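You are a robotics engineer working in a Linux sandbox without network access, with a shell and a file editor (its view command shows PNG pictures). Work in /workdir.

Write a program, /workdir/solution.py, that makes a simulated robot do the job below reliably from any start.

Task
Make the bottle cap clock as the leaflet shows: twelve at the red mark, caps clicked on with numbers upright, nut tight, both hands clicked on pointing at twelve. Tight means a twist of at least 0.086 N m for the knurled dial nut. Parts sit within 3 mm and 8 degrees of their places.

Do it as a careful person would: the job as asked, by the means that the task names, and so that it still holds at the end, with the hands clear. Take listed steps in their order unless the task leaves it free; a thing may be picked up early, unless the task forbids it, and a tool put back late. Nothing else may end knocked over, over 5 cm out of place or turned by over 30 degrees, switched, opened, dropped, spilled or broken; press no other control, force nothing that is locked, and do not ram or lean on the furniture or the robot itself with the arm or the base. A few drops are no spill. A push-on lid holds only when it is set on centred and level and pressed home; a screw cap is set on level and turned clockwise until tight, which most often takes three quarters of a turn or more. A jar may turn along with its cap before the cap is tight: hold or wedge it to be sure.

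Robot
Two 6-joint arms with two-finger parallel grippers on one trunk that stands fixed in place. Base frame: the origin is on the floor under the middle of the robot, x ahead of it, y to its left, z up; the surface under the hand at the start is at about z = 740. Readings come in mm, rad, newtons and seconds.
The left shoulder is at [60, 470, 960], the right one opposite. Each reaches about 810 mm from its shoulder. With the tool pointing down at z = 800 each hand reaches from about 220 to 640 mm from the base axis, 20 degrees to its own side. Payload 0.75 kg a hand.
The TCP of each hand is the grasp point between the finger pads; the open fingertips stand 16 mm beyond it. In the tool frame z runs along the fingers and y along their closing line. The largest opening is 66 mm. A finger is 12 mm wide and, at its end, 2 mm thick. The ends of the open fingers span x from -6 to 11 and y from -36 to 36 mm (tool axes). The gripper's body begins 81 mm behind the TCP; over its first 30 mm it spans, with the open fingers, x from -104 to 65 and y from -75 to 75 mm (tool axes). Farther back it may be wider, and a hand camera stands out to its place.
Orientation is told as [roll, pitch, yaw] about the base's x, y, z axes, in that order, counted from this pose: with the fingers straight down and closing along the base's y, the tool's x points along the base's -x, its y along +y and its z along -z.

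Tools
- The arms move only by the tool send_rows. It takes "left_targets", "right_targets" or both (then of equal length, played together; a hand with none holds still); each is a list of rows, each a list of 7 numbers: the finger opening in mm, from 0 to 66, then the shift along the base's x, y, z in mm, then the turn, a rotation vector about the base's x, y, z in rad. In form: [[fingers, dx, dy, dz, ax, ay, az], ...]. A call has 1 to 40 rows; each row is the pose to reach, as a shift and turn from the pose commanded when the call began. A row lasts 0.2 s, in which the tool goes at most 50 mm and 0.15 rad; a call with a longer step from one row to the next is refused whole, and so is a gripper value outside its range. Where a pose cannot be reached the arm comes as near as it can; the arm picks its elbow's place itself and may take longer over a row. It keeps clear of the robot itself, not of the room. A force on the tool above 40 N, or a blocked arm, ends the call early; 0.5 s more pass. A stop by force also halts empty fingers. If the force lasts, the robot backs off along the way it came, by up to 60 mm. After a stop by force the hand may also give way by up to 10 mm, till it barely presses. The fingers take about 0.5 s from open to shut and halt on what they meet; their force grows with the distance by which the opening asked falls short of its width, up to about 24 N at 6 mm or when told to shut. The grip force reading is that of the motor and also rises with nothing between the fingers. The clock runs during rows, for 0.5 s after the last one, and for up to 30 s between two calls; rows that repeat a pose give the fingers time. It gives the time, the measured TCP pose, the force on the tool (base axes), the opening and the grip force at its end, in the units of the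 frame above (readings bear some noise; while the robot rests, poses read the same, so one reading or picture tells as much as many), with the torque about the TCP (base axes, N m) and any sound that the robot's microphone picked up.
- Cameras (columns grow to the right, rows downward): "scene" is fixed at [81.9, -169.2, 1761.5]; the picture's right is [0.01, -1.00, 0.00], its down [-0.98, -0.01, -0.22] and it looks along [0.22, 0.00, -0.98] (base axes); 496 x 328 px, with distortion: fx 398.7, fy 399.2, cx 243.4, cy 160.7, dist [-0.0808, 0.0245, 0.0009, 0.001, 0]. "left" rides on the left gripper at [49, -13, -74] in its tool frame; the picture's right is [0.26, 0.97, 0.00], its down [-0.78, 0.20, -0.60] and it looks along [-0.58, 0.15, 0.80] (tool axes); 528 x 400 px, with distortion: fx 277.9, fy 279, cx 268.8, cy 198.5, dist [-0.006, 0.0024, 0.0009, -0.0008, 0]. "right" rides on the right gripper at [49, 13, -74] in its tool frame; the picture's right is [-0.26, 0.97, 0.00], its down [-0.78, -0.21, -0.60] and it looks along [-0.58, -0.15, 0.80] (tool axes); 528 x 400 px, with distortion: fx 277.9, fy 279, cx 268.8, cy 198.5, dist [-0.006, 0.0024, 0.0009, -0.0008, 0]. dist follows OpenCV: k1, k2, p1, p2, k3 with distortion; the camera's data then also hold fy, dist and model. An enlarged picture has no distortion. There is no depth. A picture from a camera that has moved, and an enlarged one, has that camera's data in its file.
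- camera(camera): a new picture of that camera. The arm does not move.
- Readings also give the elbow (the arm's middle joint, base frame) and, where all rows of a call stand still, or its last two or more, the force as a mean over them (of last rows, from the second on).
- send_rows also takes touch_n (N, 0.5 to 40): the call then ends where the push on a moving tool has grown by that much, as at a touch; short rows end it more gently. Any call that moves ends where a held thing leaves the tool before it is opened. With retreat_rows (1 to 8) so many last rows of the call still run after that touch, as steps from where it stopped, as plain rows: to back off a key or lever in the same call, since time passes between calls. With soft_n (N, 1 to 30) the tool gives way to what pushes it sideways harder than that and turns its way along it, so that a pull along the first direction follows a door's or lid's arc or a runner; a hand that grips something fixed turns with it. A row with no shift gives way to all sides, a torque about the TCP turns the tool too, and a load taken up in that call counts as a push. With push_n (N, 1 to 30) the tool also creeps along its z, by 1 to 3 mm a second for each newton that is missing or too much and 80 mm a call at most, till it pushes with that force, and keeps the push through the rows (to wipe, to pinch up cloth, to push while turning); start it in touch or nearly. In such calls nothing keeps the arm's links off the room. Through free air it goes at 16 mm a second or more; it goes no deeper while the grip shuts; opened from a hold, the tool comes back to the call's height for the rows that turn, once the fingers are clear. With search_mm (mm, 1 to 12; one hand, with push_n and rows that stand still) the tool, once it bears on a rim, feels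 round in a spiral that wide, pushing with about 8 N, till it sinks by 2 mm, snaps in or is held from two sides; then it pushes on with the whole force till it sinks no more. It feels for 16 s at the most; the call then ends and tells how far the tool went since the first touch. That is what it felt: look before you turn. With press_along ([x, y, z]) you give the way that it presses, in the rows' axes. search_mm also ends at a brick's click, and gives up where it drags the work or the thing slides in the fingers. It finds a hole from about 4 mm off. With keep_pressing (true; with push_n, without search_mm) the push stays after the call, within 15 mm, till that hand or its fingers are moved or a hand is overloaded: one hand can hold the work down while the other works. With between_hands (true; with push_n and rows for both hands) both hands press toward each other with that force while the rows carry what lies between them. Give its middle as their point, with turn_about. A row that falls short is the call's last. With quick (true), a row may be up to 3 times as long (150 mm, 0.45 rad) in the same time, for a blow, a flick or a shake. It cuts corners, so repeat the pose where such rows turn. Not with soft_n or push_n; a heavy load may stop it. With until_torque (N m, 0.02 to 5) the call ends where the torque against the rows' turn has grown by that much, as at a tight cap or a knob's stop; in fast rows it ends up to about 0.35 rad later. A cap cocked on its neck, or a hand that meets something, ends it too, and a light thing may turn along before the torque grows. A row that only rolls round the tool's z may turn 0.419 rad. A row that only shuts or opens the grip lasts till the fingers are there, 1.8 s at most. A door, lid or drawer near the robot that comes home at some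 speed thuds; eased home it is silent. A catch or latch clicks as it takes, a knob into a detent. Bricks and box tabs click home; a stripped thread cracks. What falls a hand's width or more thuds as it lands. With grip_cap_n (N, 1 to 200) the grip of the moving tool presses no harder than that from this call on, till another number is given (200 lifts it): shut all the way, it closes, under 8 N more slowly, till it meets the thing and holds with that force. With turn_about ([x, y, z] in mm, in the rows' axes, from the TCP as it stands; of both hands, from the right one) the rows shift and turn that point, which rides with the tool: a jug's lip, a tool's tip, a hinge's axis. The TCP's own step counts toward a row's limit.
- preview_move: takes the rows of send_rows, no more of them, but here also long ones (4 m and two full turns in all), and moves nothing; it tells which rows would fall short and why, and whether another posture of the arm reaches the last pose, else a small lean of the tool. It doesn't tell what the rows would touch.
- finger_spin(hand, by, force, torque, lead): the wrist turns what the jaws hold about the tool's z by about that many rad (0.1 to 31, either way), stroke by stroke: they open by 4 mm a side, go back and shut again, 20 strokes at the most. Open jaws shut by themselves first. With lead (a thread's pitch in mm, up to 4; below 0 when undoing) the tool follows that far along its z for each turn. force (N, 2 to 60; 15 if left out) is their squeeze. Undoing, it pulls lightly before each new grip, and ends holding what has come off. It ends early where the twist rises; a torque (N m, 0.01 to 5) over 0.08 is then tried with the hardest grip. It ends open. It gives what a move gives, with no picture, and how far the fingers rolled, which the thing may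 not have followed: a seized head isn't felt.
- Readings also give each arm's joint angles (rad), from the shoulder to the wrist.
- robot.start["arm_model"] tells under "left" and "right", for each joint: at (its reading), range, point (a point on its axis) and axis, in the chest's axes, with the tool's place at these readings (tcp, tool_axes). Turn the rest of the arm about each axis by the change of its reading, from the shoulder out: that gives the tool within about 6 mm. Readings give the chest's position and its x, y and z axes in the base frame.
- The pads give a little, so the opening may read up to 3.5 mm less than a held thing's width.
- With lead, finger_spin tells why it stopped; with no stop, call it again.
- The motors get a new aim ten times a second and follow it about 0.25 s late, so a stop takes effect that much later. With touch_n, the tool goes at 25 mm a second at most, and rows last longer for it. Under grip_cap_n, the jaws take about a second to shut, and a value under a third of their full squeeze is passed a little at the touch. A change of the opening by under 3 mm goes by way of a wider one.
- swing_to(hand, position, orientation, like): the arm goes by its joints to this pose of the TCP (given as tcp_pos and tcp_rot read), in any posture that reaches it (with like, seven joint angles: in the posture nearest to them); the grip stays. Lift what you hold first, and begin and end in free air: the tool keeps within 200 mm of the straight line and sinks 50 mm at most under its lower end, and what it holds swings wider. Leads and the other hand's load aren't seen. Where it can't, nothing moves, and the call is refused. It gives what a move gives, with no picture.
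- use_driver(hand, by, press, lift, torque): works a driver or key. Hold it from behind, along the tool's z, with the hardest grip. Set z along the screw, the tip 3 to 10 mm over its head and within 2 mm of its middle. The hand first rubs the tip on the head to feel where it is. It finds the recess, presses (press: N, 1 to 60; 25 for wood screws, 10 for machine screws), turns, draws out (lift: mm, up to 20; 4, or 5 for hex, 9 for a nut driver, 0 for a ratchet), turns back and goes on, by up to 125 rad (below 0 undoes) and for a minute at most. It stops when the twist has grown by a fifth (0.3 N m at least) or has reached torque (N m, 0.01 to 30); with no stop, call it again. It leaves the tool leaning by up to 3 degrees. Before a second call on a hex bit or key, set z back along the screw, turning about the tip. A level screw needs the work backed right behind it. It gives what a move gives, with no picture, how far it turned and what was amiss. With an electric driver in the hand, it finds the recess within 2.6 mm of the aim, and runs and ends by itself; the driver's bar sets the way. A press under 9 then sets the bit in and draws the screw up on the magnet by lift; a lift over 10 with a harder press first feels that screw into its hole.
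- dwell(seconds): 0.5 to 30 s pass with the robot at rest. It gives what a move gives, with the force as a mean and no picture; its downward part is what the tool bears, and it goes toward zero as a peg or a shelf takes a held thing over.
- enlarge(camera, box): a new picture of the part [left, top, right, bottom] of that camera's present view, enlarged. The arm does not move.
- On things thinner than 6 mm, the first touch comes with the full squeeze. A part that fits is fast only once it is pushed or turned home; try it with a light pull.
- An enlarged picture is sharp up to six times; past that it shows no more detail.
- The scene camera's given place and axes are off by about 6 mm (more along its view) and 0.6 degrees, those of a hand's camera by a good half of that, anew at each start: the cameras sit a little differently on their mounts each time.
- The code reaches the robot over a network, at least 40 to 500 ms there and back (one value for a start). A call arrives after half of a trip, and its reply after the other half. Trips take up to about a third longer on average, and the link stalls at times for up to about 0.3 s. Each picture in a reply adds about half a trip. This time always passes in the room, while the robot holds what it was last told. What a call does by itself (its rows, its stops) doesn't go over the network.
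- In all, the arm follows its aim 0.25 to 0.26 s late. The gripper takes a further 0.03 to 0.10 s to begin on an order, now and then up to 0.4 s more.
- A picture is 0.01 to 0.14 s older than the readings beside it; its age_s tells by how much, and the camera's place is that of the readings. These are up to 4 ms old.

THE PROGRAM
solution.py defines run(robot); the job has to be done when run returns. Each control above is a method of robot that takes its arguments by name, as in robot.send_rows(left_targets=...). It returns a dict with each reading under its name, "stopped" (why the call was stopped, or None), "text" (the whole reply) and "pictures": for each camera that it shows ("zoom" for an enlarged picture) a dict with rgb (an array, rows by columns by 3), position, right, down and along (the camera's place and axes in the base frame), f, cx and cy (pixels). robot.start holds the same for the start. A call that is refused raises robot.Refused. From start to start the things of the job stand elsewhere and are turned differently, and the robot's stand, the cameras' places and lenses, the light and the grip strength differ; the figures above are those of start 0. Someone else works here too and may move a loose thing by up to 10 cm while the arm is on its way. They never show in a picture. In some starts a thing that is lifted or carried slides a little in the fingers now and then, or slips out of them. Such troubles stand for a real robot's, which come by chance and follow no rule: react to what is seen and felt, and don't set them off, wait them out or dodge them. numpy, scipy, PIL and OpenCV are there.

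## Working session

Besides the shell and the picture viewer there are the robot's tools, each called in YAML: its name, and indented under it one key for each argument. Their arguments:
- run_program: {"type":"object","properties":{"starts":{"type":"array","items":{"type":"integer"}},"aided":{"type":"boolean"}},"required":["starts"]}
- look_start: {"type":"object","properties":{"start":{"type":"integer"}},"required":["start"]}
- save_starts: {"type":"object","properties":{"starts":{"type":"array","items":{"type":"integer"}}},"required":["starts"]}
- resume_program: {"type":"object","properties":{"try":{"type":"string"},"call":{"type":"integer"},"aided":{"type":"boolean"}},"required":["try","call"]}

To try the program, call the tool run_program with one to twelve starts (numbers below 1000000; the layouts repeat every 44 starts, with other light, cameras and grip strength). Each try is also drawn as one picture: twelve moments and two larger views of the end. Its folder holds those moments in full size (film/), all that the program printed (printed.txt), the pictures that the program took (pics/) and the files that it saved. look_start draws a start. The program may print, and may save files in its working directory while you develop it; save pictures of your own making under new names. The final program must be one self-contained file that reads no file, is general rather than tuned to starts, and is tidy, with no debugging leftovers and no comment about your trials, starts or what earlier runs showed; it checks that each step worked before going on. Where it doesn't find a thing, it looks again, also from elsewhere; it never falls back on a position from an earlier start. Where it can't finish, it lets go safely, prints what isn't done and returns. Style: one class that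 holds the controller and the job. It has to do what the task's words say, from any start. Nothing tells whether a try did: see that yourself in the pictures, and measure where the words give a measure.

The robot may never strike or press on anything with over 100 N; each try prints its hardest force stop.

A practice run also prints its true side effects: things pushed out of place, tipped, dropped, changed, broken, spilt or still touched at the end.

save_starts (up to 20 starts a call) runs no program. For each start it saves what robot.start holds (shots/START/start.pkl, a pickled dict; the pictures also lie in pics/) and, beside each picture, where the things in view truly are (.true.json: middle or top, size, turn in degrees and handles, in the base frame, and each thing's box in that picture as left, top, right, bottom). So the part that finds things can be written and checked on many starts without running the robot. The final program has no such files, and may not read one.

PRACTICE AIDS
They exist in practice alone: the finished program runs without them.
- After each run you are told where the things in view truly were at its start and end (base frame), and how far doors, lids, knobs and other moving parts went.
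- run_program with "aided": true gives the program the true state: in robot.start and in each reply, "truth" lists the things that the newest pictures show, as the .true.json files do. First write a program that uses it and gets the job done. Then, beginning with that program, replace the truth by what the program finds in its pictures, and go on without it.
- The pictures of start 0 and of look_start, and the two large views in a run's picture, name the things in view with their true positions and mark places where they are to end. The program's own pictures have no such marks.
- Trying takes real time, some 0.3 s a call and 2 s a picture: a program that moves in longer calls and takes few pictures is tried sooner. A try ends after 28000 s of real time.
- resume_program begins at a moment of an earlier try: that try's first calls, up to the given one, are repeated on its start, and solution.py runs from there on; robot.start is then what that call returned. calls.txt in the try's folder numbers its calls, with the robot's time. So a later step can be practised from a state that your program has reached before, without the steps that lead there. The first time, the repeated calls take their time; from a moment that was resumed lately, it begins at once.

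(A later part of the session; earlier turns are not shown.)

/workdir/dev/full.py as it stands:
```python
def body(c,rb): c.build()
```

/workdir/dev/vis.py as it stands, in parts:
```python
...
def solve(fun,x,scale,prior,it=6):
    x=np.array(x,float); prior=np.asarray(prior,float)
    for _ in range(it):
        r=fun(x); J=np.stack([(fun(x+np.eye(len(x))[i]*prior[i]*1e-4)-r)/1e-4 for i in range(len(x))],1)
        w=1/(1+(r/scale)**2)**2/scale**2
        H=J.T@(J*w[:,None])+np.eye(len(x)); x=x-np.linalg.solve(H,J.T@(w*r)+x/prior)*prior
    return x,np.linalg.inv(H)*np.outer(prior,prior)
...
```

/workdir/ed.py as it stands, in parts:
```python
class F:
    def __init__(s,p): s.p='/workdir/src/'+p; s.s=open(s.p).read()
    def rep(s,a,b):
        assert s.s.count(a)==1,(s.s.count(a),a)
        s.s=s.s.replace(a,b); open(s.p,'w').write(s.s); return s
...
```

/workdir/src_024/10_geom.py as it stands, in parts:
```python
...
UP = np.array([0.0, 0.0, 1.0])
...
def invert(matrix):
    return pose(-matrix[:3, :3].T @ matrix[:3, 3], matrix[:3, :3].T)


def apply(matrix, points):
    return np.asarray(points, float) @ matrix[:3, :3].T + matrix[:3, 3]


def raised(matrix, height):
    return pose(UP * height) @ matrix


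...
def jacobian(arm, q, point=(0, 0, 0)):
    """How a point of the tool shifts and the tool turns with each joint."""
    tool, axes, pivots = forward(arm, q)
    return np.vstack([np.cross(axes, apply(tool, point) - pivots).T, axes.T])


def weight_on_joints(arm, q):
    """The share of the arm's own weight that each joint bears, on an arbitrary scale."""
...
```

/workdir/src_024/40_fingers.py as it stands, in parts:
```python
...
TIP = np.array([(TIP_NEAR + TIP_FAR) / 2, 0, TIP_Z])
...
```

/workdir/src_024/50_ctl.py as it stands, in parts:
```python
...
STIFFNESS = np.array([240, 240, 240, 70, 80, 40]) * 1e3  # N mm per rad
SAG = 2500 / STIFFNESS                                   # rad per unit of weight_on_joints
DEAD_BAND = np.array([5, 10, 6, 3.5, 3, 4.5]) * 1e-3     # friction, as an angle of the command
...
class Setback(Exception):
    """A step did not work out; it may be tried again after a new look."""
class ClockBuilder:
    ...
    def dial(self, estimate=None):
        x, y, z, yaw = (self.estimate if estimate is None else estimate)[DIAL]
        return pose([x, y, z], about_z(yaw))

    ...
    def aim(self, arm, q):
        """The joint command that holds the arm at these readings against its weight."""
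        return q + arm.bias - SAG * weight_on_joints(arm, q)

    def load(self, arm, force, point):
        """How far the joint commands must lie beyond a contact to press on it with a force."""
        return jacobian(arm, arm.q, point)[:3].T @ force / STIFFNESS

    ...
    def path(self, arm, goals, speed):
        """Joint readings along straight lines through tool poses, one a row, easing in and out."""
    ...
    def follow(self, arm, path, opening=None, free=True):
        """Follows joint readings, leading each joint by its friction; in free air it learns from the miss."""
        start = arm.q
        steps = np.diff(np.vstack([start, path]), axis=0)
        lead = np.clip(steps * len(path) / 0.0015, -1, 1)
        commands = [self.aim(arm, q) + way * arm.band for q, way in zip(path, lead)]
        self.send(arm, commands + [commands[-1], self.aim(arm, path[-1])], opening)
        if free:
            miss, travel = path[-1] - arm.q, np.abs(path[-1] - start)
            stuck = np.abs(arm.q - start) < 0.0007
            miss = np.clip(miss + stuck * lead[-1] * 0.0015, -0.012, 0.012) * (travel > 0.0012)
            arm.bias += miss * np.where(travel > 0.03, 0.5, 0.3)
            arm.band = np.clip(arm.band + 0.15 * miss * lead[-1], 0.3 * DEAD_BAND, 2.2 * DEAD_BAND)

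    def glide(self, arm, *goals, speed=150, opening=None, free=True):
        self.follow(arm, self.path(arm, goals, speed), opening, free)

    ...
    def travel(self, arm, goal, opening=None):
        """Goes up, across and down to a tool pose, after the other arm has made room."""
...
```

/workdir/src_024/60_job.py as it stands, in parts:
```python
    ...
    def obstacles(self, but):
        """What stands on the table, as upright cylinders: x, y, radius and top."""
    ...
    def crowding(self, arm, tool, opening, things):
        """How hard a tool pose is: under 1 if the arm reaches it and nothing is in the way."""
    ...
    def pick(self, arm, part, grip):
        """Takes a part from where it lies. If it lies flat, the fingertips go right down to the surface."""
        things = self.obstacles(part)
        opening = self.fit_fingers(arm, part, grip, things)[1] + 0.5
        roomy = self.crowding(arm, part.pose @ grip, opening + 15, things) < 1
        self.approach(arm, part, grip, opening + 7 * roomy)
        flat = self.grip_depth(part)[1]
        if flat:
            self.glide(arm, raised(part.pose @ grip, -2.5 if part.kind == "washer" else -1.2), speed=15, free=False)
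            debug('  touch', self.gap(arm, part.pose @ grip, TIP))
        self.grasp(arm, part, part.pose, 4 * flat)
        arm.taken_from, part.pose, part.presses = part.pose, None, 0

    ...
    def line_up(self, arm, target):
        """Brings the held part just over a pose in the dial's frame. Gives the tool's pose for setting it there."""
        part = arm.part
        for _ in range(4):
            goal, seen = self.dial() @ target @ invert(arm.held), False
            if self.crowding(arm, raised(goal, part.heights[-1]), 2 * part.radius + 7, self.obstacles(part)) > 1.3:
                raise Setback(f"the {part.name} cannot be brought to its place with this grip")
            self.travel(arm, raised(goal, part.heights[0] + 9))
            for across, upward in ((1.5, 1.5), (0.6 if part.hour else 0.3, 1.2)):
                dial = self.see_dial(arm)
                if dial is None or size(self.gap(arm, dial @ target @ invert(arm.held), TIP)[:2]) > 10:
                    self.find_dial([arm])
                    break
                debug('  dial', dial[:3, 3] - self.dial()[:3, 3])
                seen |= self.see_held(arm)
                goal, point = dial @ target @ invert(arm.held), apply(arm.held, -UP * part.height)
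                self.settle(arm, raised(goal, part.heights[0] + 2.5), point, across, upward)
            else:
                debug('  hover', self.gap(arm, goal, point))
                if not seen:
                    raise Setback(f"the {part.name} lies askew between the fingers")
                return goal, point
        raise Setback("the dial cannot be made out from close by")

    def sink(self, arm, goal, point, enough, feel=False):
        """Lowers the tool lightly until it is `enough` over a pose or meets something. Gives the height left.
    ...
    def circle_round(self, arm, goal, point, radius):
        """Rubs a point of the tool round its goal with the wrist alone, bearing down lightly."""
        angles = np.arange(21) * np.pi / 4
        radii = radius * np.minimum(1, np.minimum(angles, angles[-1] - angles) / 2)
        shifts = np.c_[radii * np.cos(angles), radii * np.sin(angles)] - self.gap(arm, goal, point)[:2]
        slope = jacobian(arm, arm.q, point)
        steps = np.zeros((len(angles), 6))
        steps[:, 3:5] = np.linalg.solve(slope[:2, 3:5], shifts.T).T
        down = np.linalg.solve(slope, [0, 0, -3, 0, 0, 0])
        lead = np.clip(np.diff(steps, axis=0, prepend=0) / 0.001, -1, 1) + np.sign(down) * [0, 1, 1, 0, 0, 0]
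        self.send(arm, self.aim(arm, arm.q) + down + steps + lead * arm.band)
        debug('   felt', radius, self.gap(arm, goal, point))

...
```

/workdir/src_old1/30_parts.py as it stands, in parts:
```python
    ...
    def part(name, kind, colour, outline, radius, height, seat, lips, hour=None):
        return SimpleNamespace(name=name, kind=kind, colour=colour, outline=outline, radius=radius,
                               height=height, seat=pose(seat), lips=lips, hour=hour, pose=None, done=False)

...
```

```bash
cd /workdir && cat > /tmp/e1.py <<'EOF'
import sys; sys.path.insert(0,'/workdir')
from ed import F
f=F('50_ctl.py')
f.rep('''SAG = 2500 / STIFFNESS                                   # rad per unit of weight_on_joints''',
      '''SAG = np.array([0, 9, 12, 70, 42, 0]) * 1e-3             # rad per unit of weight_on_joints''')
f.rep('return q + arm.bias - SAG * weight_on_joints(arm, q)','return q + arm.bias + SAG * weight_on_joints(arm, q)')
f.rep('''            arm.bias += miss * np.where(travel > 0.03, 0.5, 0.3)
''','''            arm.bias = np.clip(arm.bias + miss * np.where(travel > 0.03, 0.5, 0.3), -0.025, 0.025)
''')
f=F('60_job.py')
f.rep('''            self.glide(arm, raised(part.pose @ grip, -2.5 if part.kind == "washer" else -1.2), speed=15, free=False)
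''','''            self.sink(arm, raised(part.pose @ grip, -3), TIP, -0.5)
''')
f.rep('''        part = arm.part
        for _ in range(4):
            goal, seen = self.dial() @ target @ invert(arm.held), False
            if self.crowding(arm, raised(goal, part.heights[-1]), 2 * part.radius + 7, self.obstacles(part)) > 1.3:
                raise Setback(f"the {part.name} cannot be brought to its place with this grip")
            self.travel(arm, raised(goal, part.heights[0] + 9))
''','''        part = arm.part

        def tool_over(dial):
            lowest = raised(self.dial() @ target @ invert(arm.held), part.heights[-1])
            if self.crowding(arm, lowest, 2 * part.radius + 7, self.obstacles(part)) > 1.3:
                raise Setback(f"the {part.name} cannot be brought to its place with this grip")
            return dial @ target @ invert(arm.held)

        for _ in range(4):
            seen = False
            self.travel(arm, raised(tool_over(self.dial()), part.heights[0] + 9))
''')
f.rep('''                goal, point = dial @ target @ invert(arm.held), apply(arm.held, -UP * part.height)
''','''                goal, point = tool_over(dial), apply(arm.held, -UP * part.height)
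''')
f.rep('''        slope = jacobian(arm, arm.q, point)
        steps = np.zeros((len(angles), 6))
        steps[:, 3:5] = np.linalg.solve(slope[:2, 3:5], shifts.T).T
        down = np.linalg.solve(slope, [0, 0, -3, 0, 0, 0])
''','''        steps = np.zeros((len(angles), 6))
        steps[:, 3:5] = np.linalg.solve(jacobian(arm, arm.q, point)[:2, 3:5], shifts.T).T
        down = self.load(arm, -2.5 * UP, point)
''')
EOF
python /tmp/e1.py; cat ed.py; diff -r src src_024 | head -80; cat mk.sh res.sh
```

```text
class F:
    def __init__(s,p): s.p='/workdir/src/'+p; s.s=open(s.p).read()
    def rep(s,a,b):
        assert s.s.count(a)==1,(s.s.count(a),a)
        s.s=s.s.replace(a,b); open(s.p,'w').write(s.s); return s
    def between(s,a,b,new):
        i=s.s.index(a); j=s.s.index(b,i); s.s=s.s[:i]+new+s.s[j:]; open(s.p,'w').write(s.s); return s
diff -r src/50_ctl.py src_024/50_ctl.py
5c5
< SAG = np.array([0, 9, 12, 70, 42, 0]) * 1e-3             # rad per unit of weight_on_joints
---
> SAG = 2500 / STIFFNESS                                   # rad per unit of weight_on_joints
120c120
<         return q + arm.bias + SAG * weight_on_joints(arm, q)
---
>         return q + arm.bias - SAG * weight_on_joints(arm, q)
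196c196
<             arm.bias = np.clip(arm.bias + miss * np.where(travel > 0.03, 0.5, 0.3), -0.025, 0.025)
---
>             arm.bias += miss * np.where(travel > 0.03, 0.5, 0.3)
diff -r src/60_job.py src_024/60_job.py
360c360
<             self.sink(arm, raised(part.pose @ grip, -3), TIP, -0.5)
---
>             self.glide(arm, raised(part.pose @ grip, -2.5 if part.kind == "washer" else -1.2), speed=15, free=False)
378,384d377
< 
<         def tool_over(dial):
<             lowest = raised(self.dial() @ target @ invert(arm.held), part.heights[-1])
<             if self.crowding(arm, lowest, 2 * part.radius + 7, self.obstacles(part)) > 1.3:
<                 raise Setback(f"the {part.name} cannot be brought to its place with this grip")
<             return dial @ target @ invert(arm.held)
< 
386,387c379,382
<             seen = False
<             self.travel(arm, raised(tool_over(self.dial()), part.heights[0] + 9))
---
>             goal, seen = self.dial() @ target @ invert(arm.held), False
>             if self.crowding(arm, raised(goal, part.heights[-1]), 2 * part.radius + 7, self.obstacles(part)) > 1.3:
>                 raise Setback(f"the {part.name} cannot be brought to its place with this grip")
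>             self.travel(arm, raised(goal, part.heights[0] + 9))
395c390
<                 goal, point = tool_over(dial), apply(arm.held, -UP * part.height)
---
>                 goal, point = dial @ target @ invert(arm.held), apply(arm.held, -UP * part.height)
423a419
>         slope = jacobian(arm, arm.q, point)
425,426c421,422
<         steps[:, 3:5] = np.linalg.solve(jacobian(arm, arm.q, point)[:2, 3:5], shifts.T).T
<         down = self.load(arm, -2.5 * UP, point)
---
>         steps[:, 3:5] = np.linalg.solve(slope[:2, 3:5], shifts.T).T
>         down = np.linalg.solve(slope, [0, 0, -3, 0, 0, 0])
#!/bin/bash
cd /workdir; cat src/[0-9]*.py "$@" > solution.py; python3 -c "import solution"
#!/bin/bash
# res.sh RUN CALL extras...
cd /workdir; r=$1; n=$2; shift 2; echo "RESUME=('$r',$n)" > /tmp/res.py; ./mk.sh dev/dbg.py "$@" /tmp/res.py; rm -f trace.txt
```

```bash
cd /workdir && ./mk.sh dev/dbg.py dev/full.py; rm -f trace.txt
```

```text
(no output)
```

run_program:
  starts: [266,269,271,272,274,278,279,285,286,287,288,289]

```text
start 266: the program ran to its end; ended at 2007 s after 1320 calls; force stops 0; side effects: none; picture: runs/025_start266/film.png
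truly, at the start (base frame, mm): clock dial middle [459.0, -7.0, 773.0], turned -90.0 degrees; brass washer middle [439.0, 298.0, 758.0], turned 90.0 degrees; number one cap middle [454.0, -179.0, 760.0], turned -70.0 degrees; number two cap middle [524.0, 164.0, 760.0], turned -125.0 degrees; number three cap middle [454.0, -244.0, 760.0], turned -82.0 degrees; number four cap middle [384.0, 165.0, 760.0], turned -35.0 degrees; number five cap middle [524.0, 229.0, 760.0], turned -105.0 degrees; number six cap middle [524.0, -180.0, 760.0], turned -60.0 degrees; number seven cap middle [384.0, 230.0, 760.0], turned -150.0 degrees; number eight cap middle [524.0, -245.0, 760.0], turned -78.0 degrees; number nine cap middle [454.0, 165.0, 760.0], turned -115.0 degrees; number ten cap middle [384.0, -179.0, 760.0], turned -50.0 degrees; number eleven cap middle [384.0, -244.0, 760.0], turned -98.0 degrees; number twelve cap middle [454.0, 230.0, 760.0], turned -135.0 degrees; knurled dial nut middle [509.0, 297.0, 758.0], turned 90.0 degrees; hour hand middle [410.0, -312.0, 760.0], turned -90.0 degrees
truly, at the end (base frame, mm): clock dial middle [434.0, -27.0, 773.0], turned -89.0 degrees; number one cap middle [516.0, -73.0, 778.0], turned -89.0 degrees; number two cap middle [482.0, -108.0, 778.0], turned -90.0 degrees; number three cap middle [435.0, -121.0, 778.0], turned -89.0 degrees; number four cap middle [388.0, -109.0, 778.0], turned -92.0 degrees; number five cap middle [353.0, -76.0, 778.0], turned -90.0 degrees; number six cap middle [340.0, -29.0, 778.0], turned -88.0 degrees; number seven cap middle [351.0, 18.0, 778.0], turned -89.0 degrees; number eight cap middle [385.0, 53.0, 778.0], turned -88.0 degrees; number nine cap middle [432.0, 67.0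, 778.0], turned -89.0 degrees; number ten cap middle [479.0, 55.0, 778.0], turned -89.0 degrees; number eleven cap middle [514.0, 21.0, 778.0], turned -88.0 degrees; number twelve cap middle [528.0, -25.0, 778.0], turned -89.0 degrees; knurled dial nut middle [434.0, -27.0, 780.0], turned 47.0 degrees; hour hand middle [450.0, -27.0, 787.0], turned -89.0 degrees; minute hand middle [461.0, -27.0, 793.0], turned -89.0 degrees
261s #148 SETBACK the cap 12 cannot be brought to its place with this grip
1243s #834 SETBACK the fingers did not close well on the washer
1264s #842 SETBACK the washer is not where it was
The clock is made.

start 269: the program ran to its end; ended at 2181 s after 1335 calls; force stops 0; side effects: none; picture: runs/025_start269/film.png
truly, at the start (base frame, mm): clock dial middle [462.0, -28.0, 773.0], turned -90.0 degrees; brass washer middle [443.0, 277.0, 758.0], turned 90.0 degrees; number one cap middle [457.0, -200.0, 760.0], turned -70.0 degrees; number two cap middle [528.0, 144.0, 760.0], turned -125.0 degrees; number three cap middle [457.0, -265.0, 760.0], turned -82.0 degrees; number four cap middle [388.0, 144.0, 760.0], turned -35.0 degrees; number five cap middle [528.0, 209.0, 760.0], turned -105.0 degrees; number six cap middle [527.0, -200.0, 760.0], turned -60.0 degrees; number seven cap middle [388.0, 209.0, 760.0], turned -150.0 degrees; number eight cap middle [527.0, -265.0, 760.0], turned -78.0 degrees; number nine cap middle [458.0, 144.0, 760.0], turned -115.0 degrees; number ten cap middle [387.0, -200.0, 760.0], turned -50.0 degrees; number eleven cap middle [387.0, -265.0, 760.0], turned -98.0 degrees; number twelve cap middle [458.0, 209.0, 760.0], turned -135.0 degrees; knurled dial nut middle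 [513.0, 277.0, 758.0], turned 90.0 degrees; hour hand middle [413.0, -333.0, 760.0], turned -90.0 degrees
truly, at the end (base frame, mm): clock dial middle [439.0, -40.0, 773.0], turned -93.0 degrees; number one cap middle [518.0, -91.0, 778.0], turned -94.0 degrees; number two cap middle [481.0, -123.0, 778.0], turned -93.0 degrees; number three cap middle [434.0, -134.0, 778.0], turned -92.0 degrees; number four cap middle [388.0, -119.0, 778.0], turned -94.0 degrees; number five cap middle [355.0, -82.0, 778.0], turned -94.0 degrees; number six cap middle [345.0, -35.0, 778.0], turned -93.0 degrees; number seven cap middle [360.0, 11.0, 778.0], turned -93.0 degrees; number eight cap middle [396.0, 44.0, 778.0], turned -93.0 degrees; number nine cap middle [444.0, 54.0, 778.0], turned -92.0 degrees; number ten cap middle [490.0, 39.0, 778.0], turned -94.0 degrees; number eleven cap middle [523.0, 3.0, 778.0], turned -92.0 degrees; number twelve cap middle [533.0, -45.0, 778.0], turned -93.0 degrees; knurled dial nut middle [439.0, -40.0, 780.0], turned -12.0 degrees; hour hand middle [455.0, -41.0, 787.0], turned -93.0 degrees; minute hand middle [466.0, -41.0, 793.0], turned -93.0 degrees
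491s #298 SETBACK the cap 1 cannot be brought to its place with this grip
531s #321 SETBACK the fingers did not close well on the cap 1
604s #371 SETBACK the cap 1 cannot be brought to its place with this grip
1482s #920 SETBACK the cap 11 cannot be brought to its place with this grip
The clock is made.

start 271: the program ran to its end; ended at 1796 s after 942 calls; force stops 0; side effects: none; picture: runs/025_start271/film.png
truly, at the start (base frame, mm): clock dial middle [462.0, -25.0, 773.0], turned -89.0 degrees; brass washer middle [436.0, 280.0, 758.0], turned 91.0 degrees; number one cap middle [460.0, -197.0, 760.0], turned -69.0 degrees; number two cap middle [524.0, 149.0, 760.0], turned -124.0 degrees; number three cap middle [461.0, -262.0, 760.0], turned -81.0 degrees; number four cap middle [384.0, 146.0, 760.0], turned -34.0 degrees; number five cap middle [522.0, 214.0, 760.0], turned -104.0 degrees; number six cap middle [530.0, -195.0, 760.0], turned -59.0 degrees; number seven cap middle [382.0, 211.0, 760.0], turned -149.0 degrees; number eight cap middle [531.0, -260.0, 760.0], turned -77.0 degrees; number nine cap middle [454.0, 147.0, 760.0], turned -114.0 degrees; number twelve cap middle [452.0, 212.0, 760.0], turned -134.0 degrees; knurled dial nut middle [506.0, 281.0, 758.0], turned 91.0 degrees; hour hand middle [419.0, -330.0, 760.0], turned -89.0 degrees; minute hand middle [525.0, -328.0, 760.0], turned -89.0 degrees; clock project board middle [442.0, -25.0, 751.0], turned -89.0 degrees
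truly, at the end (base frame, mm): clock dial middle [395.0, -46.0, 773.0], turned -90.0 degrees; number one cap middle [477.0, -93.0, 778.0], turned -91.0 degrees; number two cap middle [442.0, -128.0, 778.0], turned -90.0 degrees; number three cap middle [395.0, -140.0, 778.0], turned -91.0 degrees; number four cap middle [348.0, -127.0, 778.0], turned -90.0 degrees; number five cap middle [314.0, -93.0, 778.0], turned -91.0 degrees; number six cap middle [301.0, -46.0, 778.0], turned -90.0 degrees; number seven cap middle [314.0, 1.0, 778.0], turned -91.0 degrees; number eight cap middle [349.0, 36.0, 778.0], turned -90.0 degrees; number nine cap middle [396.0, 48.0, 778.0], turned -91.0 degrees; number ten cap middle [443.0, 35.0, 778.0], turned -90.0 degrees; number eleven cap middle [477.0, 1.0, 778.0], turned -91.0 degrees; number twelve cap middle [489.0, -46.0, 778.0], turned -90.0 degrees; knurled dial nut middle [395.0, -46.0, 780.0], turned 48.0 degrees; hour hand middle [411.0, -46.0, 787.0], turned -90.0 degrees; minute hand middle [422.0, -46.0, 793.0], turned -91.0 degrees
The clock is made.

start 272: the program ran to its end; ended at 1863 s after 1125 calls; force stops 0; side effects: none; picture: runs/025_start272/film.png
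truly, at the start (base frame, mm): clock dial middle [414.0, -10.0, 773.0], turned -91.0 degrees; brass washer middle [399.0, 295.0, 758.0], turned 89.0 degrees; number one cap middle [406.0, -182.0, 760.0], turned -71.0 degrees; number two cap middle [482.0, 161.0, 760.0], turned -126.0 degrees; number three cap middle [405.0, -247.0, 760.0], turned -83.0 degrees; number four cap middle [342.0, 163.0, 760.0], turned -36.0 degrees; number five cap middle [483.0, 226.0, 760.0], turned -106.0 degrees; number six cap middle [476.0, -183.0, 760.0], turned -61.0 degrees; number seven cap middle [343.0, 228.0, 760.0], turned -151.0 degrees; number eight cap middle [475.0, -248.0, 760.0], turned -79.0 degrees; number nine cap middle [412.0, 162.0, 760.0], turned -116.0 degrees; number ten cap middle [336.0, -181.0, 760.0], turned -51.0 degrees; number eleven cap middle [335.0, -246.0, 760.0], turned -99.0 degrees; number twelve cap middle [413.0, 227.0, 760.0], turned -136.0 degrees; knurled dial nut middle [469.0, 294.0, 758.0], turned 89.0 degrees; hour hand middle [360.0, -314.0, 760.0], turned -91.0 degrees
truly, at the end (base frame, mm): clock dial middle [394.0, -46.0, 773.0], turned -112.0 degrees; number one cap middle [452.0, -120.0, 778.0], turned -112.0 degrees; number two cap middle [407.0, -139.0, 778.0], turned -111.0 degrees; number three cap middle [359.0, -133.0, 778.0], turned -111.0 degrees; number four cap middle [320.0, -104.0, 778.0], turned -112.0 degrees; number five cap middle [301.0, -59.0, 778.0], turned -111.0 degrees; number six cap middle [307.0, -11.0, 778.0], turned -114.0 degrees; number seven cap middle [336.0, 28.0, 778.0], turned -112.0 degrees; number eight cap middle [381.0, 47.0, 778.0], turned -112.0 degrees; number nine cap middle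 [429.0, 41.0, 778.0], turned -111.0 degrees; number ten cap middle [468.0, 12.0, 778.0], turned -113.0 degrees; number eleven cap middle [487.0, -33.0, 778.0], turned -111.0 degrees; number twelve cap middle [481.0, -81.0, 778.0], turned -113.0 degrees; knurled dial nut middle [394.0, -46.0, 780.0], turned -10.0 degrees; hour hand middle [409.0, -52.0, 787.0], turned -112.0 degrees; minute hand middle [419.0, -56.0, 793.0], turned -112.0 degrees
The clock is made.

start 274: the program ran to its end; ended at 1575 s after 1051 calls; force stops 0; side effects: none; picture: runs/025_start274/film.png
truly, at the start (base frame, mm): clock dial middle [420.0, -58.0, 773.0], turned -89.0 degrees; brass washer middle [396.0, 246.0, 758.0], turned 91.0 degrees; number one cap middle [418.0, -230.0, 760.0], turned -69.0 degrees; number two cap middle [483.0, 115.0, 760.0], turned -124.0 degrees; number three cap middle [419.0, -295.0, 760.0], turned -81.0 degrees; number four cap middle [343.0, 113.0, 760.0], turned -34.0 degrees; number five cap middle [482.0, 180.0, 760.0], turned -104.0 degrees; number six cap middle [488.0, -229.0, 760.0], turned -59.0 degrees; number seven cap middle [342.0, 178.0, 760.0], turned -149.0 degrees; number eight cap middle [489.0, -294.0, 760.0], turned -77.0 degrees; number nine cap middle [413.0, 114.0, 760.0], turned -114.0 degrees; number ten cap middle [348.0, -231.0, 760.0], turned -49.0 degrees; number eleven cap middle [349.0, -296.0, 760.0], turned -97.0 degrees; number twelve cap middle [412.0, 179.0, 760.0], turned -134.0 degrees; knurled dial nut middle [466.0, 247.0, 758.0], turned 91.0 degrees; hour hand middle [376.0, -364.0, 760.0], turned -89.0 degrees
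truly, at the end (base frame, mm): clock dial middle [407.0, -78.0, 773.0], turned -90.0 degrees; number one cap middle [489.0, -125.0, 778.0], turned -89.0 degrees; number two cap middle [454.0, -160.0, 778.0], turned -92.0 degrees; number three cap middle [407.0, -172.0, 778.0], turned -89.0 degrees; number four cap middle [360.0, -160.0, 778.0], turned -90.0 degrees; number five cap middle [326.0, -126.0, 778.0], turned -90.0 degrees; number six cap middle [313.0, -79.0, 778.0], turned -91.0 degrees; number seven cap middle [325.0, -32.0, 778.0], turned -90.0 degrees; number eight cap middle [360.0, 3.0, 778.0], turned -90.0 degrees; number nine cap middle [407.0, 16.0, 778.0], turned -89.0 degrees; number ten cap middle [454.0, 3.0, 778.0], turned -90.0 degrees; number eleven cap middle [488.0, -31.0, 778.0], turned -89.0 degrees; number twelve cap middle [501.0, -78.0, 778.0], turned -90.0 degrees; knurled dial nut middle [407.0, -78.0, 780.0], turned 65.0 degrees; hour hand middle [423.0, -78.0, 787.0], turned -90.0 degrees; minute hand middle [434.0, -79.0, 793.0], turned -90.0 degrees
762s #510 SETBACK the cap 8 cannot be brought to its place with this grip
The clock is made.

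start 278: the program ran to its end; ended at 1781 s after 1213 calls; force stops 0; side effects: none; picture: runs/025_start278/film.png
truly, at the start (base frame, mm): clock dial middle [473.0, -7.0, 773.0], turned -89.0 degrees; brass washer middle [449.0, 297.0, 758.0], turned 91.0 degrees; number one cap middle [470.0, -179.0, 760.0], turned -69.0 degrees; number two cap middle [536.0, 165.0, 760.0], turned -124.0 degrees; number three cap middle [471.0, -244.0, 760.0], turned -81.0 degrees; number four cap middle [396.0, 164.0, 760.0], turned -34.0 degrees; number five cap middle [535.0, 230.0, 760.0], turned -104.0 degrees; number six cap middle [540.0, -179.0, 760.0], turned -59.0 degrees; number seven cap middle [395.0, 229.0, 760.0], turned -149.0 degrees; number eight cap middle [541.0, -244.0, 760.0], turned -77.0 degrees; number nine cap middle [466.0, 165.0, 760.0], turned -114.0 degrees; number ten cap middle [400.0, -180.0, 760.0], turned -49.0 degrees; number eleven cap middle [401.0, -245.0, 760.0], turned -97.0 degrees; number twelve cap middle [465.0, 230.0, 760.0], turned -134.0 degrees; knurled dial nut middle [519.0, 298.0, 758.0], turned 91.0 degrees; hour hand middle [427.0, -313.0, 760.0], turned -89.0 degrees
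truly, at the end (base frame, mm): clock dial middle [442.0, -32.0, 773.0], turned -90.0 degrees; number one cap middle [524.0, -79.0, 778.0], turned -90.0 degrees; number two cap middle [490.0, -113.0, 778.0], turned -89.0 degrees; number three cap middle [443.0, -126.0, 778.0], turned -90.0 degrees; number four cap middle [396.0, -113.0, 778.0], turned -90.0 degrees; number five cap middle [361.0, -79.0, 778.0], turned -90.0 degrees; number six cap middle [348.0, -32.0, 778.0], turned -90.0 degrees; number seven cap middle [361.0, 15.0, 778.0], turned -90.0 degrees; number eight cap middle [395.0, 49.0, 778.0], turned -90.0 degrees; number nine cap middle [442.0, 62.0, 778.0], turned -94.0 degrees; number ten cap middle [489.0, 50.0, 778.0], turned -90.0 degrees; number eleven cap middle [524.0, 15.0, 778.0], turned -90.0 degrees; number twelve cap middle [536.0, -32.0, 778.0], turned -91.0 degrees; knurled dial nut middle [442.0, -32.0, 780.0], turned 50.0 degrees; hour hand middle [458.0, -32.0, 787.0], turned -90.0 degrees; minute hand middle [469.0, -32.0, 793.0], turned -90.0 degrees
252s #148 SETBACK the cap 12 cannot be brought to its place with this grip
292s #173 SETBACK the fingers did not close well on the cap 12
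381s #242 SETBACK the cap 1 cannot be brought to its place with this grip
The clock is made.

start 279: the program ran to its end; ended at 2675 s after 1433 calls; force stops 0; side effects: none; picture: runs/025_start279/film.png
truly, at the start (base frame, mm): clock dial middle [420.0, -31.0, 773.0], turned -90.0 degrees; brass washer middle [397.0, 274.0, 758.0], turned 90.0 degrees; number one cap middle [416.0, -203.0, 760.0], turned -70.0 degrees; number two cap middle [483.0, 142.0, 760.0], turned -125.0 degrees; number three cap middle [417.0, -268.0, 760.0], turned -82.0 degrees; number four cap middle [343.0, 141.0, 760.0], turned -35.0 degrees; number five cap middle [483.0, 207.0, 760.0], turned -105.0 degrees; number six cap middle [486.0, -202.0, 760.0], turned -60.0 degrees; number seven cap middle [343.0, 206.0, 760.0], turned -150.0 degrees; number eight cap middle [487.0, -267.0, 760.0], turned -78.0 degrees; number nine cap middle [413.0, 141.0, 760.0], turned -115.0 degrees; number ten cap middle [346.0, -203.0, 760.0], turned -50.0 degrees; number eleven cap middle [347.0, -268.0, 760.0], turned -98.0 degrees; number twelve cap middle [413.0, 206.0, 760.0], turned -135.0 degrees; knurled dial nut middle [467.0, 275.0, 758.0], turned 90.0 degrees; hour hand middle [373.0, -336.0, 760.0], turned -90.0 degrees
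truly, at the end (base frame, mm): clock dial middle [360.0, -11.0, 773.0], turned -104.0 degrees; number one cap middle [428.0, -76.0, 778.0], turned -104.0 degrees; number two cap middle [386.0, -101.0, 778.0], turned -104.0 degrees; number three cap middle [338.0, -102.0, 778.0], turned -104.0 degrees; number four cap middle [295.0, -79.0, 778.0], turned -103.0 degrees; number five cap middle [270.0, -38.0, 778.0], turned -102.0 degrees; number six cap middle [268.0, 11.0, 778.0], turned -104.0 degrees; number seven cap middle [292.0, 54.0, 778.0], turned -105.0 degrees; number eight cap middle [333.0, 79.0, 778.0], turned -103.0 degrees; number nine cap middle [382.0, 80.0, 778.0], turned -101.0 degrees; number ten cap middle [425.0, 57.0, 778.0], turned -103.0 degrees; number eleven cap middle [450.0, 15.0, 778.0], turned -106.0 degrees; number twelve cap middle [451.0, -33.0, 778.0], turned -104.0 degrees; knurled dial nut middle [360.0, -11.0, 780.0], turned 135.0 degrees; hour hand middle [375.0, -15.0, 787.0], turned -104.0 degrees; minute hand middle [386.0, -18.0, 793.0], turned -104.0 degrees
327s #142 SETBACK the cap 12 cannot be brought to its place with this grip
920s #474 SETBACK the cap 6 cannot be brought to its place with this grip
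1726s #914 SETBACK the nut lies askew between the fingers
The clock is made.

start 285: the program ran to its end; ended at 1766 s after 1180 calls; force stops 0; side effects: none; picture: runs/025_start285/film.png
truly, at the start (base frame, mm): clock dial middle [420.0, -44.0, 773.0], turned -91.0 degrees; brass washer middle [407.0, 261.0, 758.0], turned 89.0 degrees; number one cap middle [411.0, -216.0, 760.0], turned -71.0 degrees; number two cap middle [489.0, 126.0, 760.0], turned -126.0 degrees; number three cap middle [409.0, -281.0, 760.0], turned -83.0 degrees; number four cap middle [349.0, 129.0, 760.0], turned -36.0 degrees; number five cap middle [490.0, 191.0, 760.0], turned -106.0 degrees; number six cap middle [481.0, -218.0, 760.0], turned -61.0 degrees; number seven cap middle [350.0, 194.0, 760.0], turned -151.0 degrees; number eight cap middle [479.0, -283.0, 760.0], turned -79.0 degrees; number nine cap middle [419.0, 128.0, 760.0], turned -116.0 degrees; number ten cap middle [341.0, -215.0, 760.0], turned -51.0 degrees; number eleven cap middle [339.0, -280.0, 760.0], turned -99.0 degrees; number twelve cap middle [420.0, 193.0, 760.0], turned -136.0 degrees; knurled dial nut middle [477.0, 259.0, 758.0], turned 89.0 degrees; hour hand middle [364.0, -348.0, 760.0], turned -91.0 degrees
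truly, at the end (base frame, mm): clock dial middle [405.0, -58.0, 773.0], turned -93.0 degrees; number one cap middle [484.0, -110.0, 778.0], turned -94.0 degrees; number two cap middle [447.0, -142.0, 778.0], turned -92.0 degrees; number three cap middle [400.0, -152.0, 778.0], turned -92.0 degrees; number four cap middle [354.0, -137.0, 778.0], turned -94.0 degrees; number five cap middle [321.0, -100.0, 778.0], turned -94.0 degrees; number six cap middle [312.0, -52.0, 778.0], turned -94.0 degrees; number seven cap middle [327.0, -6.0, 778.0], turned -93.0 degrees; number eight cap middle [363.0, 26.0, 778.0], turned -91.0 degrees; number nine cap middle [411.0, 36.0, 778.0], turned -94.0 degrees; number ten cap middle [457.0, 20.0, 778.0], turned -94.0 degrees; number eleven cap middle [489.0, -16.0, 778.0], turned -97.0 degrees; number twelve cap middle [499.0, -64.0, 778.0], turned -93.0 degrees; knurled dial nut middle [405.0, -58.0, 780.0], turned 0.0 degrees; hour hand middle [421.0, -59.0, 787.0], turned -93.0 degrees; minute hand middle [432.0, -60.0, 793.0], turned -94.0 degrees
894s #607 SETBACK stopped in row 12 (right hand): the held thing left the tool; the commanded pose is now the measured one
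The clock is made.

start 286: the program ran to its end; ended at 2033 s after 1145 calls; force stops 0; side effects: none; picture: runs/025_start286/film.png
truly, at the start (base frame, mm): clock dial middle [472.0, -27.0, 773.0], turned -89.0 degrees; brass washer middle [447.0, 278.0, 758.0], turned 91.0 degrees; number one cap middle [471.0, -199.0, 760.0], turned -69.0 degrees; number two cap middle [534.0, 147.0, 760.0], turned -124.0 degrees; number three cap middle [472.0, -264.0, 760.0], turned -81.0 degrees; number four cap middle [394.0, 144.0, 760.0], turned -34.0 degrees; number five cap middle [533.0, 212.0, 760.0], turned -104.0 degrees; number six cap middle [541.0, -197.0, 760.0], turned -59.0 degrees; number seven cap middle [393.0, 209.0, 760.0], turned -149.0 degrees; number eight cap middle [542.0, -262.0, 760.0], turned -77.0 degrees; number nine cap middle [464.0, 145.0, 760.0], turned -114.0 degrees; number ten cap middle [401.0, -200.0, 760.0], turned -49.0 degrees; number eleven cap middle [402.0, -265.0, 760.0], turned -97.0 degrees; number twelve cap middle [463.0, 210.0, 760.0], turned -134.0 degrees; knurled dial nut middle [517.0, 279.0, 758.0], turned 91.0 degrees; hour hand middle [429.0, -332.0, 760.0], turned -89.0 degrees
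truly, at the end (base frame, mm): clock dial middle [438.0, -47.0, 773.0], turned -100.0 degrees; number three cap middle [423.0, -140.0, 778.0], turned -100.0 degrees; number seven cap middle [366.0, 13.0, 778.0], turned -100.0 degrees; number nine cap middle [454.0, 46.0, 778.0], turned -97.0 degrees; number ten cap middle [498.0, 25.0, 778.0], turned -100.0 degrees; number eleven cap middle [526.0, -14.0, 778.0], turned -100.0 degrees; number twelve cap middle [531.0, -63.0, 778.0], turned -97.0 degrees; knurled dial nut middle [438.0, -47.0, 780.0], turned 38.0 degrees; hour hand middle [454.0, -50.0, 787.0], turned -99.0 degrees; minute hand middle [465.0, -52.0, 793.0], turned -99.0 degrees; teal t-shirt middle [659.0, -528.0, 776.0], its own corners (two of the hem, then the upper outer ends) [[655.0, -449.0, 745.0], [663.0, -521.0, 745.0], [561.0, -577.0, 745.0], [736.0, -473.0, 745.0]], the middle of its top edge [636.0, -612.0, 749.0], 20% lying open; shirt basket middle [650.0, -525.0, 765.0], turned -180.0 degrees; clock project board middle [452.0, -27.0, 751.0], turned -89.0 degrees
The clock is made.

start 287: the program ran to its end; ended at 2015 s after 1395 calls; force stops 0; side effects: none; picture: runs/025_start287/film.png
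truly, at the start (base frame, mm): clock dial middle [466.0, -24.0, 773.0], turned -90.0 degrees; brass washer middle [443.0, 280.0, 758.0], turned 90.0 degrees; number one cap middle [462.0, -197.0, 760.0], turned -70.0 degrees; number two cap middle [530.0, 148.0, 760.0], turned -125.0 degrees; number three cap middle [463.0, -262.0, 760.0], turned -82.0 degrees; number four cap middle [390.0, 147.0, 760.0], turned -35.0 degrees; number five cap middle [529.0, 213.0, 760.0], turned -105.0 degrees; number six cap middle [532.0, -196.0, 760.0], turned -60.0 degrees; number seven cap middle [389.0, 212.0, 760.0], turned -150.0 degrees; number eight cap middle [533.0, -261.0, 760.0], turned -78.0 degrees; number nine cap middle [460.0, 147.0, 760.0], turned -115.0 degrees; number ten cap middle [392.0, -197.0, 760.0], turned -50.0 degrees; number eleven cap middle [393.0, -262.0, 760.0], turned -98.0 degrees; number twelve cap middle [459.0, 212.0, 760.0], turned -135.0 degrees; knurled dial nut middle [513.0, 281.0, 758.0], turned 90.0 degrees; hour hand middle [420.0, -330.0, 760.0], turned -90.0 degrees
truly, at the end (base frame, mm): clock dial middle [447.0, -49.0, 773.0], turned -84.0 degrees; number one cap middle [533.0, -87.0, 778.0], turned -85.0 degrees; number three cap middle [457.0, -142.0, 778.0], turned -84.0 degrees; number ten cap middle [485.0, 37.0, 778.0], turned -84.0 degrees; number eleven cap middle [523.0, 7.0, 778.0], turned -85.0 degrees; number twelve cap middle [541.0, -39.0, 778.0], turned -84.0 degrees; knurled dial nut middle [447.0, -49.0, 780.0], turned 75.0 degrees; hour hand middle [463.0, -47.0, 787.0], turned -84.0 degrees; minute hand middle [474.0, -46.0, 793.0], turned -84.0 degrees; teal t-shirt middle [659.0, -528.0, 776.0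], its own corners (two of the hem, then the upper outer ends) [[655.0, -449.0, 745.0], [663.0, -521.0, 745.0], [561.0, -577.0, 745.0], [736.0, -473.0, 745.0]], the middle of its top edge [636.0, -612.0, 749.0], 20% lying open; shirt basket middle [650.0, -525.0, 765.0], turned -180.0 degrees; clock project board middle [446.0, -26.0, 751.0], turned -90.0 degrees
234s #138 SETBACK the cap 12 cannot be brought to its place with this grip
279s #167 SETBACK stopped in row 4 (right hand): the held thing left the tool; the commanded pose is now the measured one
586s #402 SETBACK the cap 4 cannot be brought to its place with this grip
694s #483 SETBACK the cap 5 cannot be brought to its place with this grip
929s #652 SETBACK the cap 7 cannot be brought to its place with this grip
980s #689 SETBACK the fingers did not close well on the cap 7
1002s #697 SETBACK the cap 7 is not where it was
1228s #852 SETBACK the cap 10 cannot be brought to its place with this grip
The clock is made.

start 288: the program ran to its end; ended at 1702 s after 1061 calls; force stops 0; side effects: none; picture: runs/025_start288/film.png
truly, at the start (base frame, mm): clock dial middle [378.0, -25.0, 773.0], turned -89.0 degrees; brass washer middle [355.0, 280.0, 758.0], turned 91.0 degrees; number one cap middle [375.0, -197.0, 760.0], turned -69.0 degrees; number two cap middle [441.0, 148.0, 760.0], turned -124.0 degrees; number three cap middle [375.0, -262.0, 760.0], turned -81.0 degrees; number four cap middle [301.0, 147.0, 760.0], turned -34.0 degrees; number five cap middle [440.0, 213.0, 760.0], turned -104.0 degrees; number six cap middle [445.0, -196.0, 760.0], turned -59.0 degrees; number seven cap middle [300.0, 212.0, 760.0], turned -149.0 degrees; number eight cap middle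 [445.0, -261.0, 760.0], turned -77.0 degrees; number nine cap middle [371.0, 147.0, 760.0], turned -114.0 degrees; number ten cap middle [305.0, -197.0, 760.0], turned -49.0 degrees; number eleven cap middle [305.0, -262.0, 760.0], turned -97.0 degrees; number twelve cap middle [370.0, 212.0, 760.0], turned -134.0 degrees; knurled dial nut middle [425.0, 281.0, 758.0], turned 91.0 degrees; hour hand middle [332.0, -330.0, 760.0], turned -89.0 degrees
truly, at the end (base frame, mm): clock dial middle [372.0, -44.0, 773.0], turned -98.0 degrees; number one cap middle [446.0, -102.0, 778.0], turned -98.0 degrees; number two cap middle [407.0, -131.0, 778.0], turned -98.0 degrees; number three cap middle [359.0, -137.0, 778.0], turned -99.0 degrees; number four cap middle [314.0, -117.0, 778.0], turned -98.0 degrees; number five cap middle [285.0, -78.0, 778.0], turned -100.0 degrees; number six cap middle [279.0, -30.0, 778.0], turned -99.0 degrees; number seven cap middle [299.0, 15.0, 778.0], turned -98.0 degrees; number nine cap middle [386.0, 49.0, 778.0], turned -100.0 degrees; number ten cap middle [431.0, 30.0, 778.0], turned -100.0 degrees; number eleven cap middle [460.0, -9.0, 778.0], turned -95.0 degrees; number twelve cap middle [465.0, -58.0, 778.0], turned -97.0 degrees; knurled dial nut middle [372.0, -44.0, 780.0], turned 6.0 degrees; hour hand middle [388.0, -46.0, 787.0], turned -98.0 degrees; minute hand middle [399.0, -48.0, 793.0], turned -99.0 degrees; teal t-shirt middle [559.0, -528.0, 776.0], its own corners (two of the hem, then the upper outer ends) [[555.0, -449.0, 745.0], [563.0, -521.0, 745.0], [461.0, -577.0, 745.0], [636.0, -473.0, 745.0]], the middle of its top edge [536.0, -612.0, 749.0], 20% lying open
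921s #584 SETBACK the cap 10 cannot be brought to its place with this grip
The clock is made.

start 289: the program ran to its end; ended at 1727 s after 1169 calls; force stops 0; side effects: none; picture: runs/025_start289/film.png
truly, at the start (base frame, mm): clock dial middle [412.0, -70.0, 773.0], turned -89.0 degrees; brass washer middle [389.0, 235.0, 758.0], turned 91.0 degrees; number one cap middle [409.0, -242.0, 760.0], turned -69.0 degrees; number two cap middle [475.0, 103.0, 760.0], turned -124.0 degrees; number three cap middle [409.0, -307.0, 760.0], turned -81.0 degrees; number four cap middle [335.0, 102.0, 760.0], turned -34.0 degrees; number five cap middle [475.0, 168.0, 760.0], turned -104.0 degrees; number six cap middle [479.0, -241.0, 760.0], turned -59.0 degrees; number seven cap middle [335.0, 167.0, 760.0], turned -149.0 degrees; number eight cap middle [479.0, -306.0, 760.0], turned -77.0 degrees; number nine cap middle [405.0, 102.0, 760.0], turned -114.0 degrees; number ten cap middle [339.0, -242.0, 760.0], turned -49.0 degrees; number eleven cap middle [339.0, -307.0, 760.0], turned -97.0 degrees; number twelve cap middle [405.0, 167.0, 760.0], turned -134.0 degrees; knurled dial nut middle [459.0, 236.0, 758.0], turned 91.0 degrees; hour hand middle [366.0, -375.0, 760.0], turned -89.0 degrees
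truly, at the end (base frame, mm): clock dial middle [412.0, -67.0, 773.0], turned -88.0 degrees; number one cap middle [494.0, -111.0, 778.0], turned -88.0 degrees; number two cap middle [461.0, -147.0, 778.0], turned -89.0 degrees; number three cap middle [415.0, -161.0, 778.0], turned -88.0 degrees; number four cap middle [367.0, -150.0, 778.0], turned -87.0 degrees; number five cap middle [332.0, -116.0, 778.0], turned -89.0 degrees; number six cap middle [318.0, -70.0, 778.0], turned -90.0 degrees; number seven cap middle [329.0, -22.0, 778.0], turned -88.0 degrees; number eight cap middle [362.0, 13.0, 778.0], turned -88.0 degrees; number nine cap middle [409.0, 27.0, 778.0], turned -89.0 degrees; number ten cap middle [456.0, 16.0, 778.0], turned -93.0 degrees; number eleven cap middle [492.0, -17.0, 778.0], turned -89.0 degrees; number twelve cap middle [506.0, -64.0, 778.0], turned -88.0 degrees; knurled dial nut middle [412.0, -67.0, 780.0], turned -14.0 degrees; hour hand middle [428.0, -66.0, 787.0], turned -88.0 degrees; minute hand middle [439.0, -66.0, 793.0], turned -89.0 degrees
998s #700 SETBACK the fingers did not close well on the cap 11
1030s #722 SETBACK stopped in row 4 (right hand): the held thing left the tool; the commanded pose is now the measured one
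1109s #771 SETBACK stopped in row 4 (right hand): the held thing left the tool; the commanded pose is now the measured one
1121s #778 SETBACK the cap 11 is not where it was
The clock is made.
```

```bash
cd /workdir; grep -h -B7 "cannot be brought" runs/025_start*/trace.txt | grep -E "plan|held|SETBACK" | cut -c1-150
```

```text
224s #127 plan cap 12 left 0.6 -90.15
261s #148   held 30.3 True [ 0.8  -0.74  1.37] [ 1.52 -2.19 -0.29]
261s #148 SETBACK the cap 12 cannot be brought to its place with this grip
491s #298   held 30.3 True [-1.38 -0.18  1.77] [-1.44 -1.36 -0.41]
491s #298 SETBACK the cap 1 cannot be brought to its place with this grip
604s #371   held 30.8 True [-2.24 -0.23  1.83] [3.33 1.58 5.56]
604s #371 SETBACK the cap 1 cannot be brought to its place with this grip
1482s #920 SETBACK the cap 11 cannot be brought to its place with this grip
760s #507   held 30.2 True [ 0.43 -0.37  0.56] [-2.14 -1.56 -0.02]
762s #510   held 30.2 True [-0.08 -0.06  0.12] [-0.   -0.01 -0.09]
762s #510 SETBACK the cap 8 cannot be brought to its place with this grip
252s #148   held 30.2 True [-0.48  0.33  0.97] [-3.68  3.16  0.05]
252s #148 SETBACK the cap 12 cannot be brought to its place with this grip
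374s #234   held 31.2 True [0.04 0.39 1.12] [-2.27 -1.8  -2.54]
381s #242   held 31.2 True [-0.19 -0.26  0.3 ] [-0.18  0.25 -0.1 ]
381s #242 SETBACK the cap 1 cannot be brought to its place with this grip
294s #125 plan cap 12 left 0.4 -90.32
327s #142   held 30.6 True [-0.21 -1.16  1.22] [ 3.02 -2.42 -0.12]
327s #142 SETBACK the cap 12 cannot be brought to its place with this grip
914s #469   held 30.6 True [-0.21  0.25  0.57] [ 3.18 -0.86 -0.15]
920s #474   held 30.6 True [-0.03  0.02  0.05] [ 0.34 -0.01  0.13]
920s #474 SETBACK the cap 6 cannot be brought to its place with this grip
208s #125 plan cap 12 left 0.6 -90.14
234s #138   held 30.4 True [ 2.11 -1.36  1.46] [-1.55  0.81 -0.12]
234s #138 SETBACK the cap 12 cannot be brought to its place with this grip
586s #402   held 30.4 True [-0.02 -0.01  0.21] [1.49 1.04 0.31]
586s #402 SETBACK the cap 4 cannot be brought to its place with this grip
692s #480   held 30.5 True [ 1.88 -0.56  1.02] [ 2.31 -1.52 -0.13]
694s #483   held 30.5 True [-0.3   0.21  0.26] [-0.27  0.14 -0.12]
694s #483 SETBACK the cap 5 cannot be brought to its place with this grip
929s #652   held 30.6 True [1.2  2.76 1.7 ] [ -3.19 -12.36 -23.45]
929s #652 SETBACK the cap 7 cannot be brought to its place with this grip
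1200s #837 plan cap 10 right 0.6 85.02
1228s #852   held 30.2 True [-0.25 -0.77  0.65] [ 3.14  3.08 -0.01]
1228s #852 SETBACK the cap 10 cannot be brought to its place with this grip
915s #578   held 30.3 True [0.49 0.54 0.84] [-0.3   3.57 -0.12]
921s #584   held 30.3 True [-0.08 -0.17  0.17] [-0.04  0.3   0.09]
921s #584 SETBACK the cap 10 cannot be brought to its place with this grip
```

```bash
cd /workdir && for r in 024 025; do echo $r unsettled $(cat runs/${r}_start*/trace.txt | grep -c unsettled) felt $(cat runs/${r}_start*/trace.txt | grep -c felt) plans $(cat runs/${r}_start*/trace.txt | grep -c " plan "); done; grep -h "touch" runs/025_start*/trace.txt | cut -c1-60 | head -60
```

```text
024 unsettled 58 felt 19 plans 224
025 unsettled 57 felt 15 plans 236
315s #182   touch [ 2.28  1.56 -0.44]
460s #281   touch [ 0.63  2.39 -0.1 ]
964s #640   touch [ 0.52 -0.66  1.67]
1182s #787   touch [ 0.84 -1.    0.18]
1328s #876   touch [ 1.6  -1.28 -0.17]
485s #293   touch [ 1.64  1.35 -0.95]
529s #320   touch [ 1.5   0.88 -0.22]
552s #333   touch [ 0.75  2.09 -0.34]
598s #366   touch [ 1.31  1.2  -0.83]
644s #394   touch [ 1.01  2.24 -0.1 ]
786s #485   touch [ 1.23  0.79 -0.05]
1480s #919   touch [ 0.16 -0.63 -3.04]
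1522s #942   touch [ 0.31 -2.07  0.47]
501s #242   touch [1.76 1.31 0.86]
1047s #621   touch [ 1.19 -0.96 -0.08]
263s #148   touch [0.65 1.28 0.4 ]
409s #251   touch [0.61 1.6  0.2 ]
540s #350   touch [0.77 0.62 1.26]
805s #541   touch [0.92 1.68 0.71]
291s #172   touch [ 1.77  1.72 -0.09]
315s #188   touch [0.7  1.87 0.04]
421s #269   touch [1.47 1.89 0.1 ]
520s #338   touch [1.08 2.06 0.44]
374s #164   touch [1.46 2.41 0.85]
767s #387   touch [0.34 1.47 2.01]
979s #501   touch [ 0.32 -0.57  0.48]
1202s #622   touch [ 1.3  -1.04  0.63]
1403s #733   touch [ 1.76 -0.93  1.14]
1558s #819   touch [ 1.16 -1.35  1.61]
374s #237   touch [1.66 1.78 0.7 ]
730s #497   touch [ 0.94 -0.77 -0.01]
997s #666   touch [ 1.44 -1.52  0.4 ]
1131s #759   touch [0.02 0.56 0.11]
1190s #792   touch [ 1.63 -1.11  0.27]
474s #247   touch [1.52 2.04 0.73]
276s #165   touch [ 1.27  1.18 -0.29]
311s #187   touch [ 1.57  1.95 -0.34]
468s #305   touch [1.22 1.35 0.01]
629s #430   touch [ 0.33  0.88 -0.34]
734s #509   touch [1.03 1.56 0.01]
909s #642   touch [ 0.95 -1.32 -2.38]
978s #688   touch [ 0.38 -1.32  0.12]
1037s #715   touch [ 2.18 -2.24  0.46]
1266s #875   touch [ 1.29 -1.47  0.99]
1356s #938   touch [ 1.5  -1.8   0.66]
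533s #326   touch [0.8  0.69 0.66]
967s #609   touch [ 0.76 -1.13 -0.4 ]
369s #236   touch [ 1.37  1.97 -0.05]
507s #348   touch [0.49 0.72 1.13]
701s #488   touch [0.12 0.74 0.66]
997s #699   touch [1.5  1.33 1.17]
1026s #720   touch [1.51 1.32 0.54]
1056s #742   touch [ 1.2   1.41 -0.26]
1107s #770   touch [ 1.59  2.   -0.09]
1152s #795   touch [ 0.69  0.31 -0.12]
```

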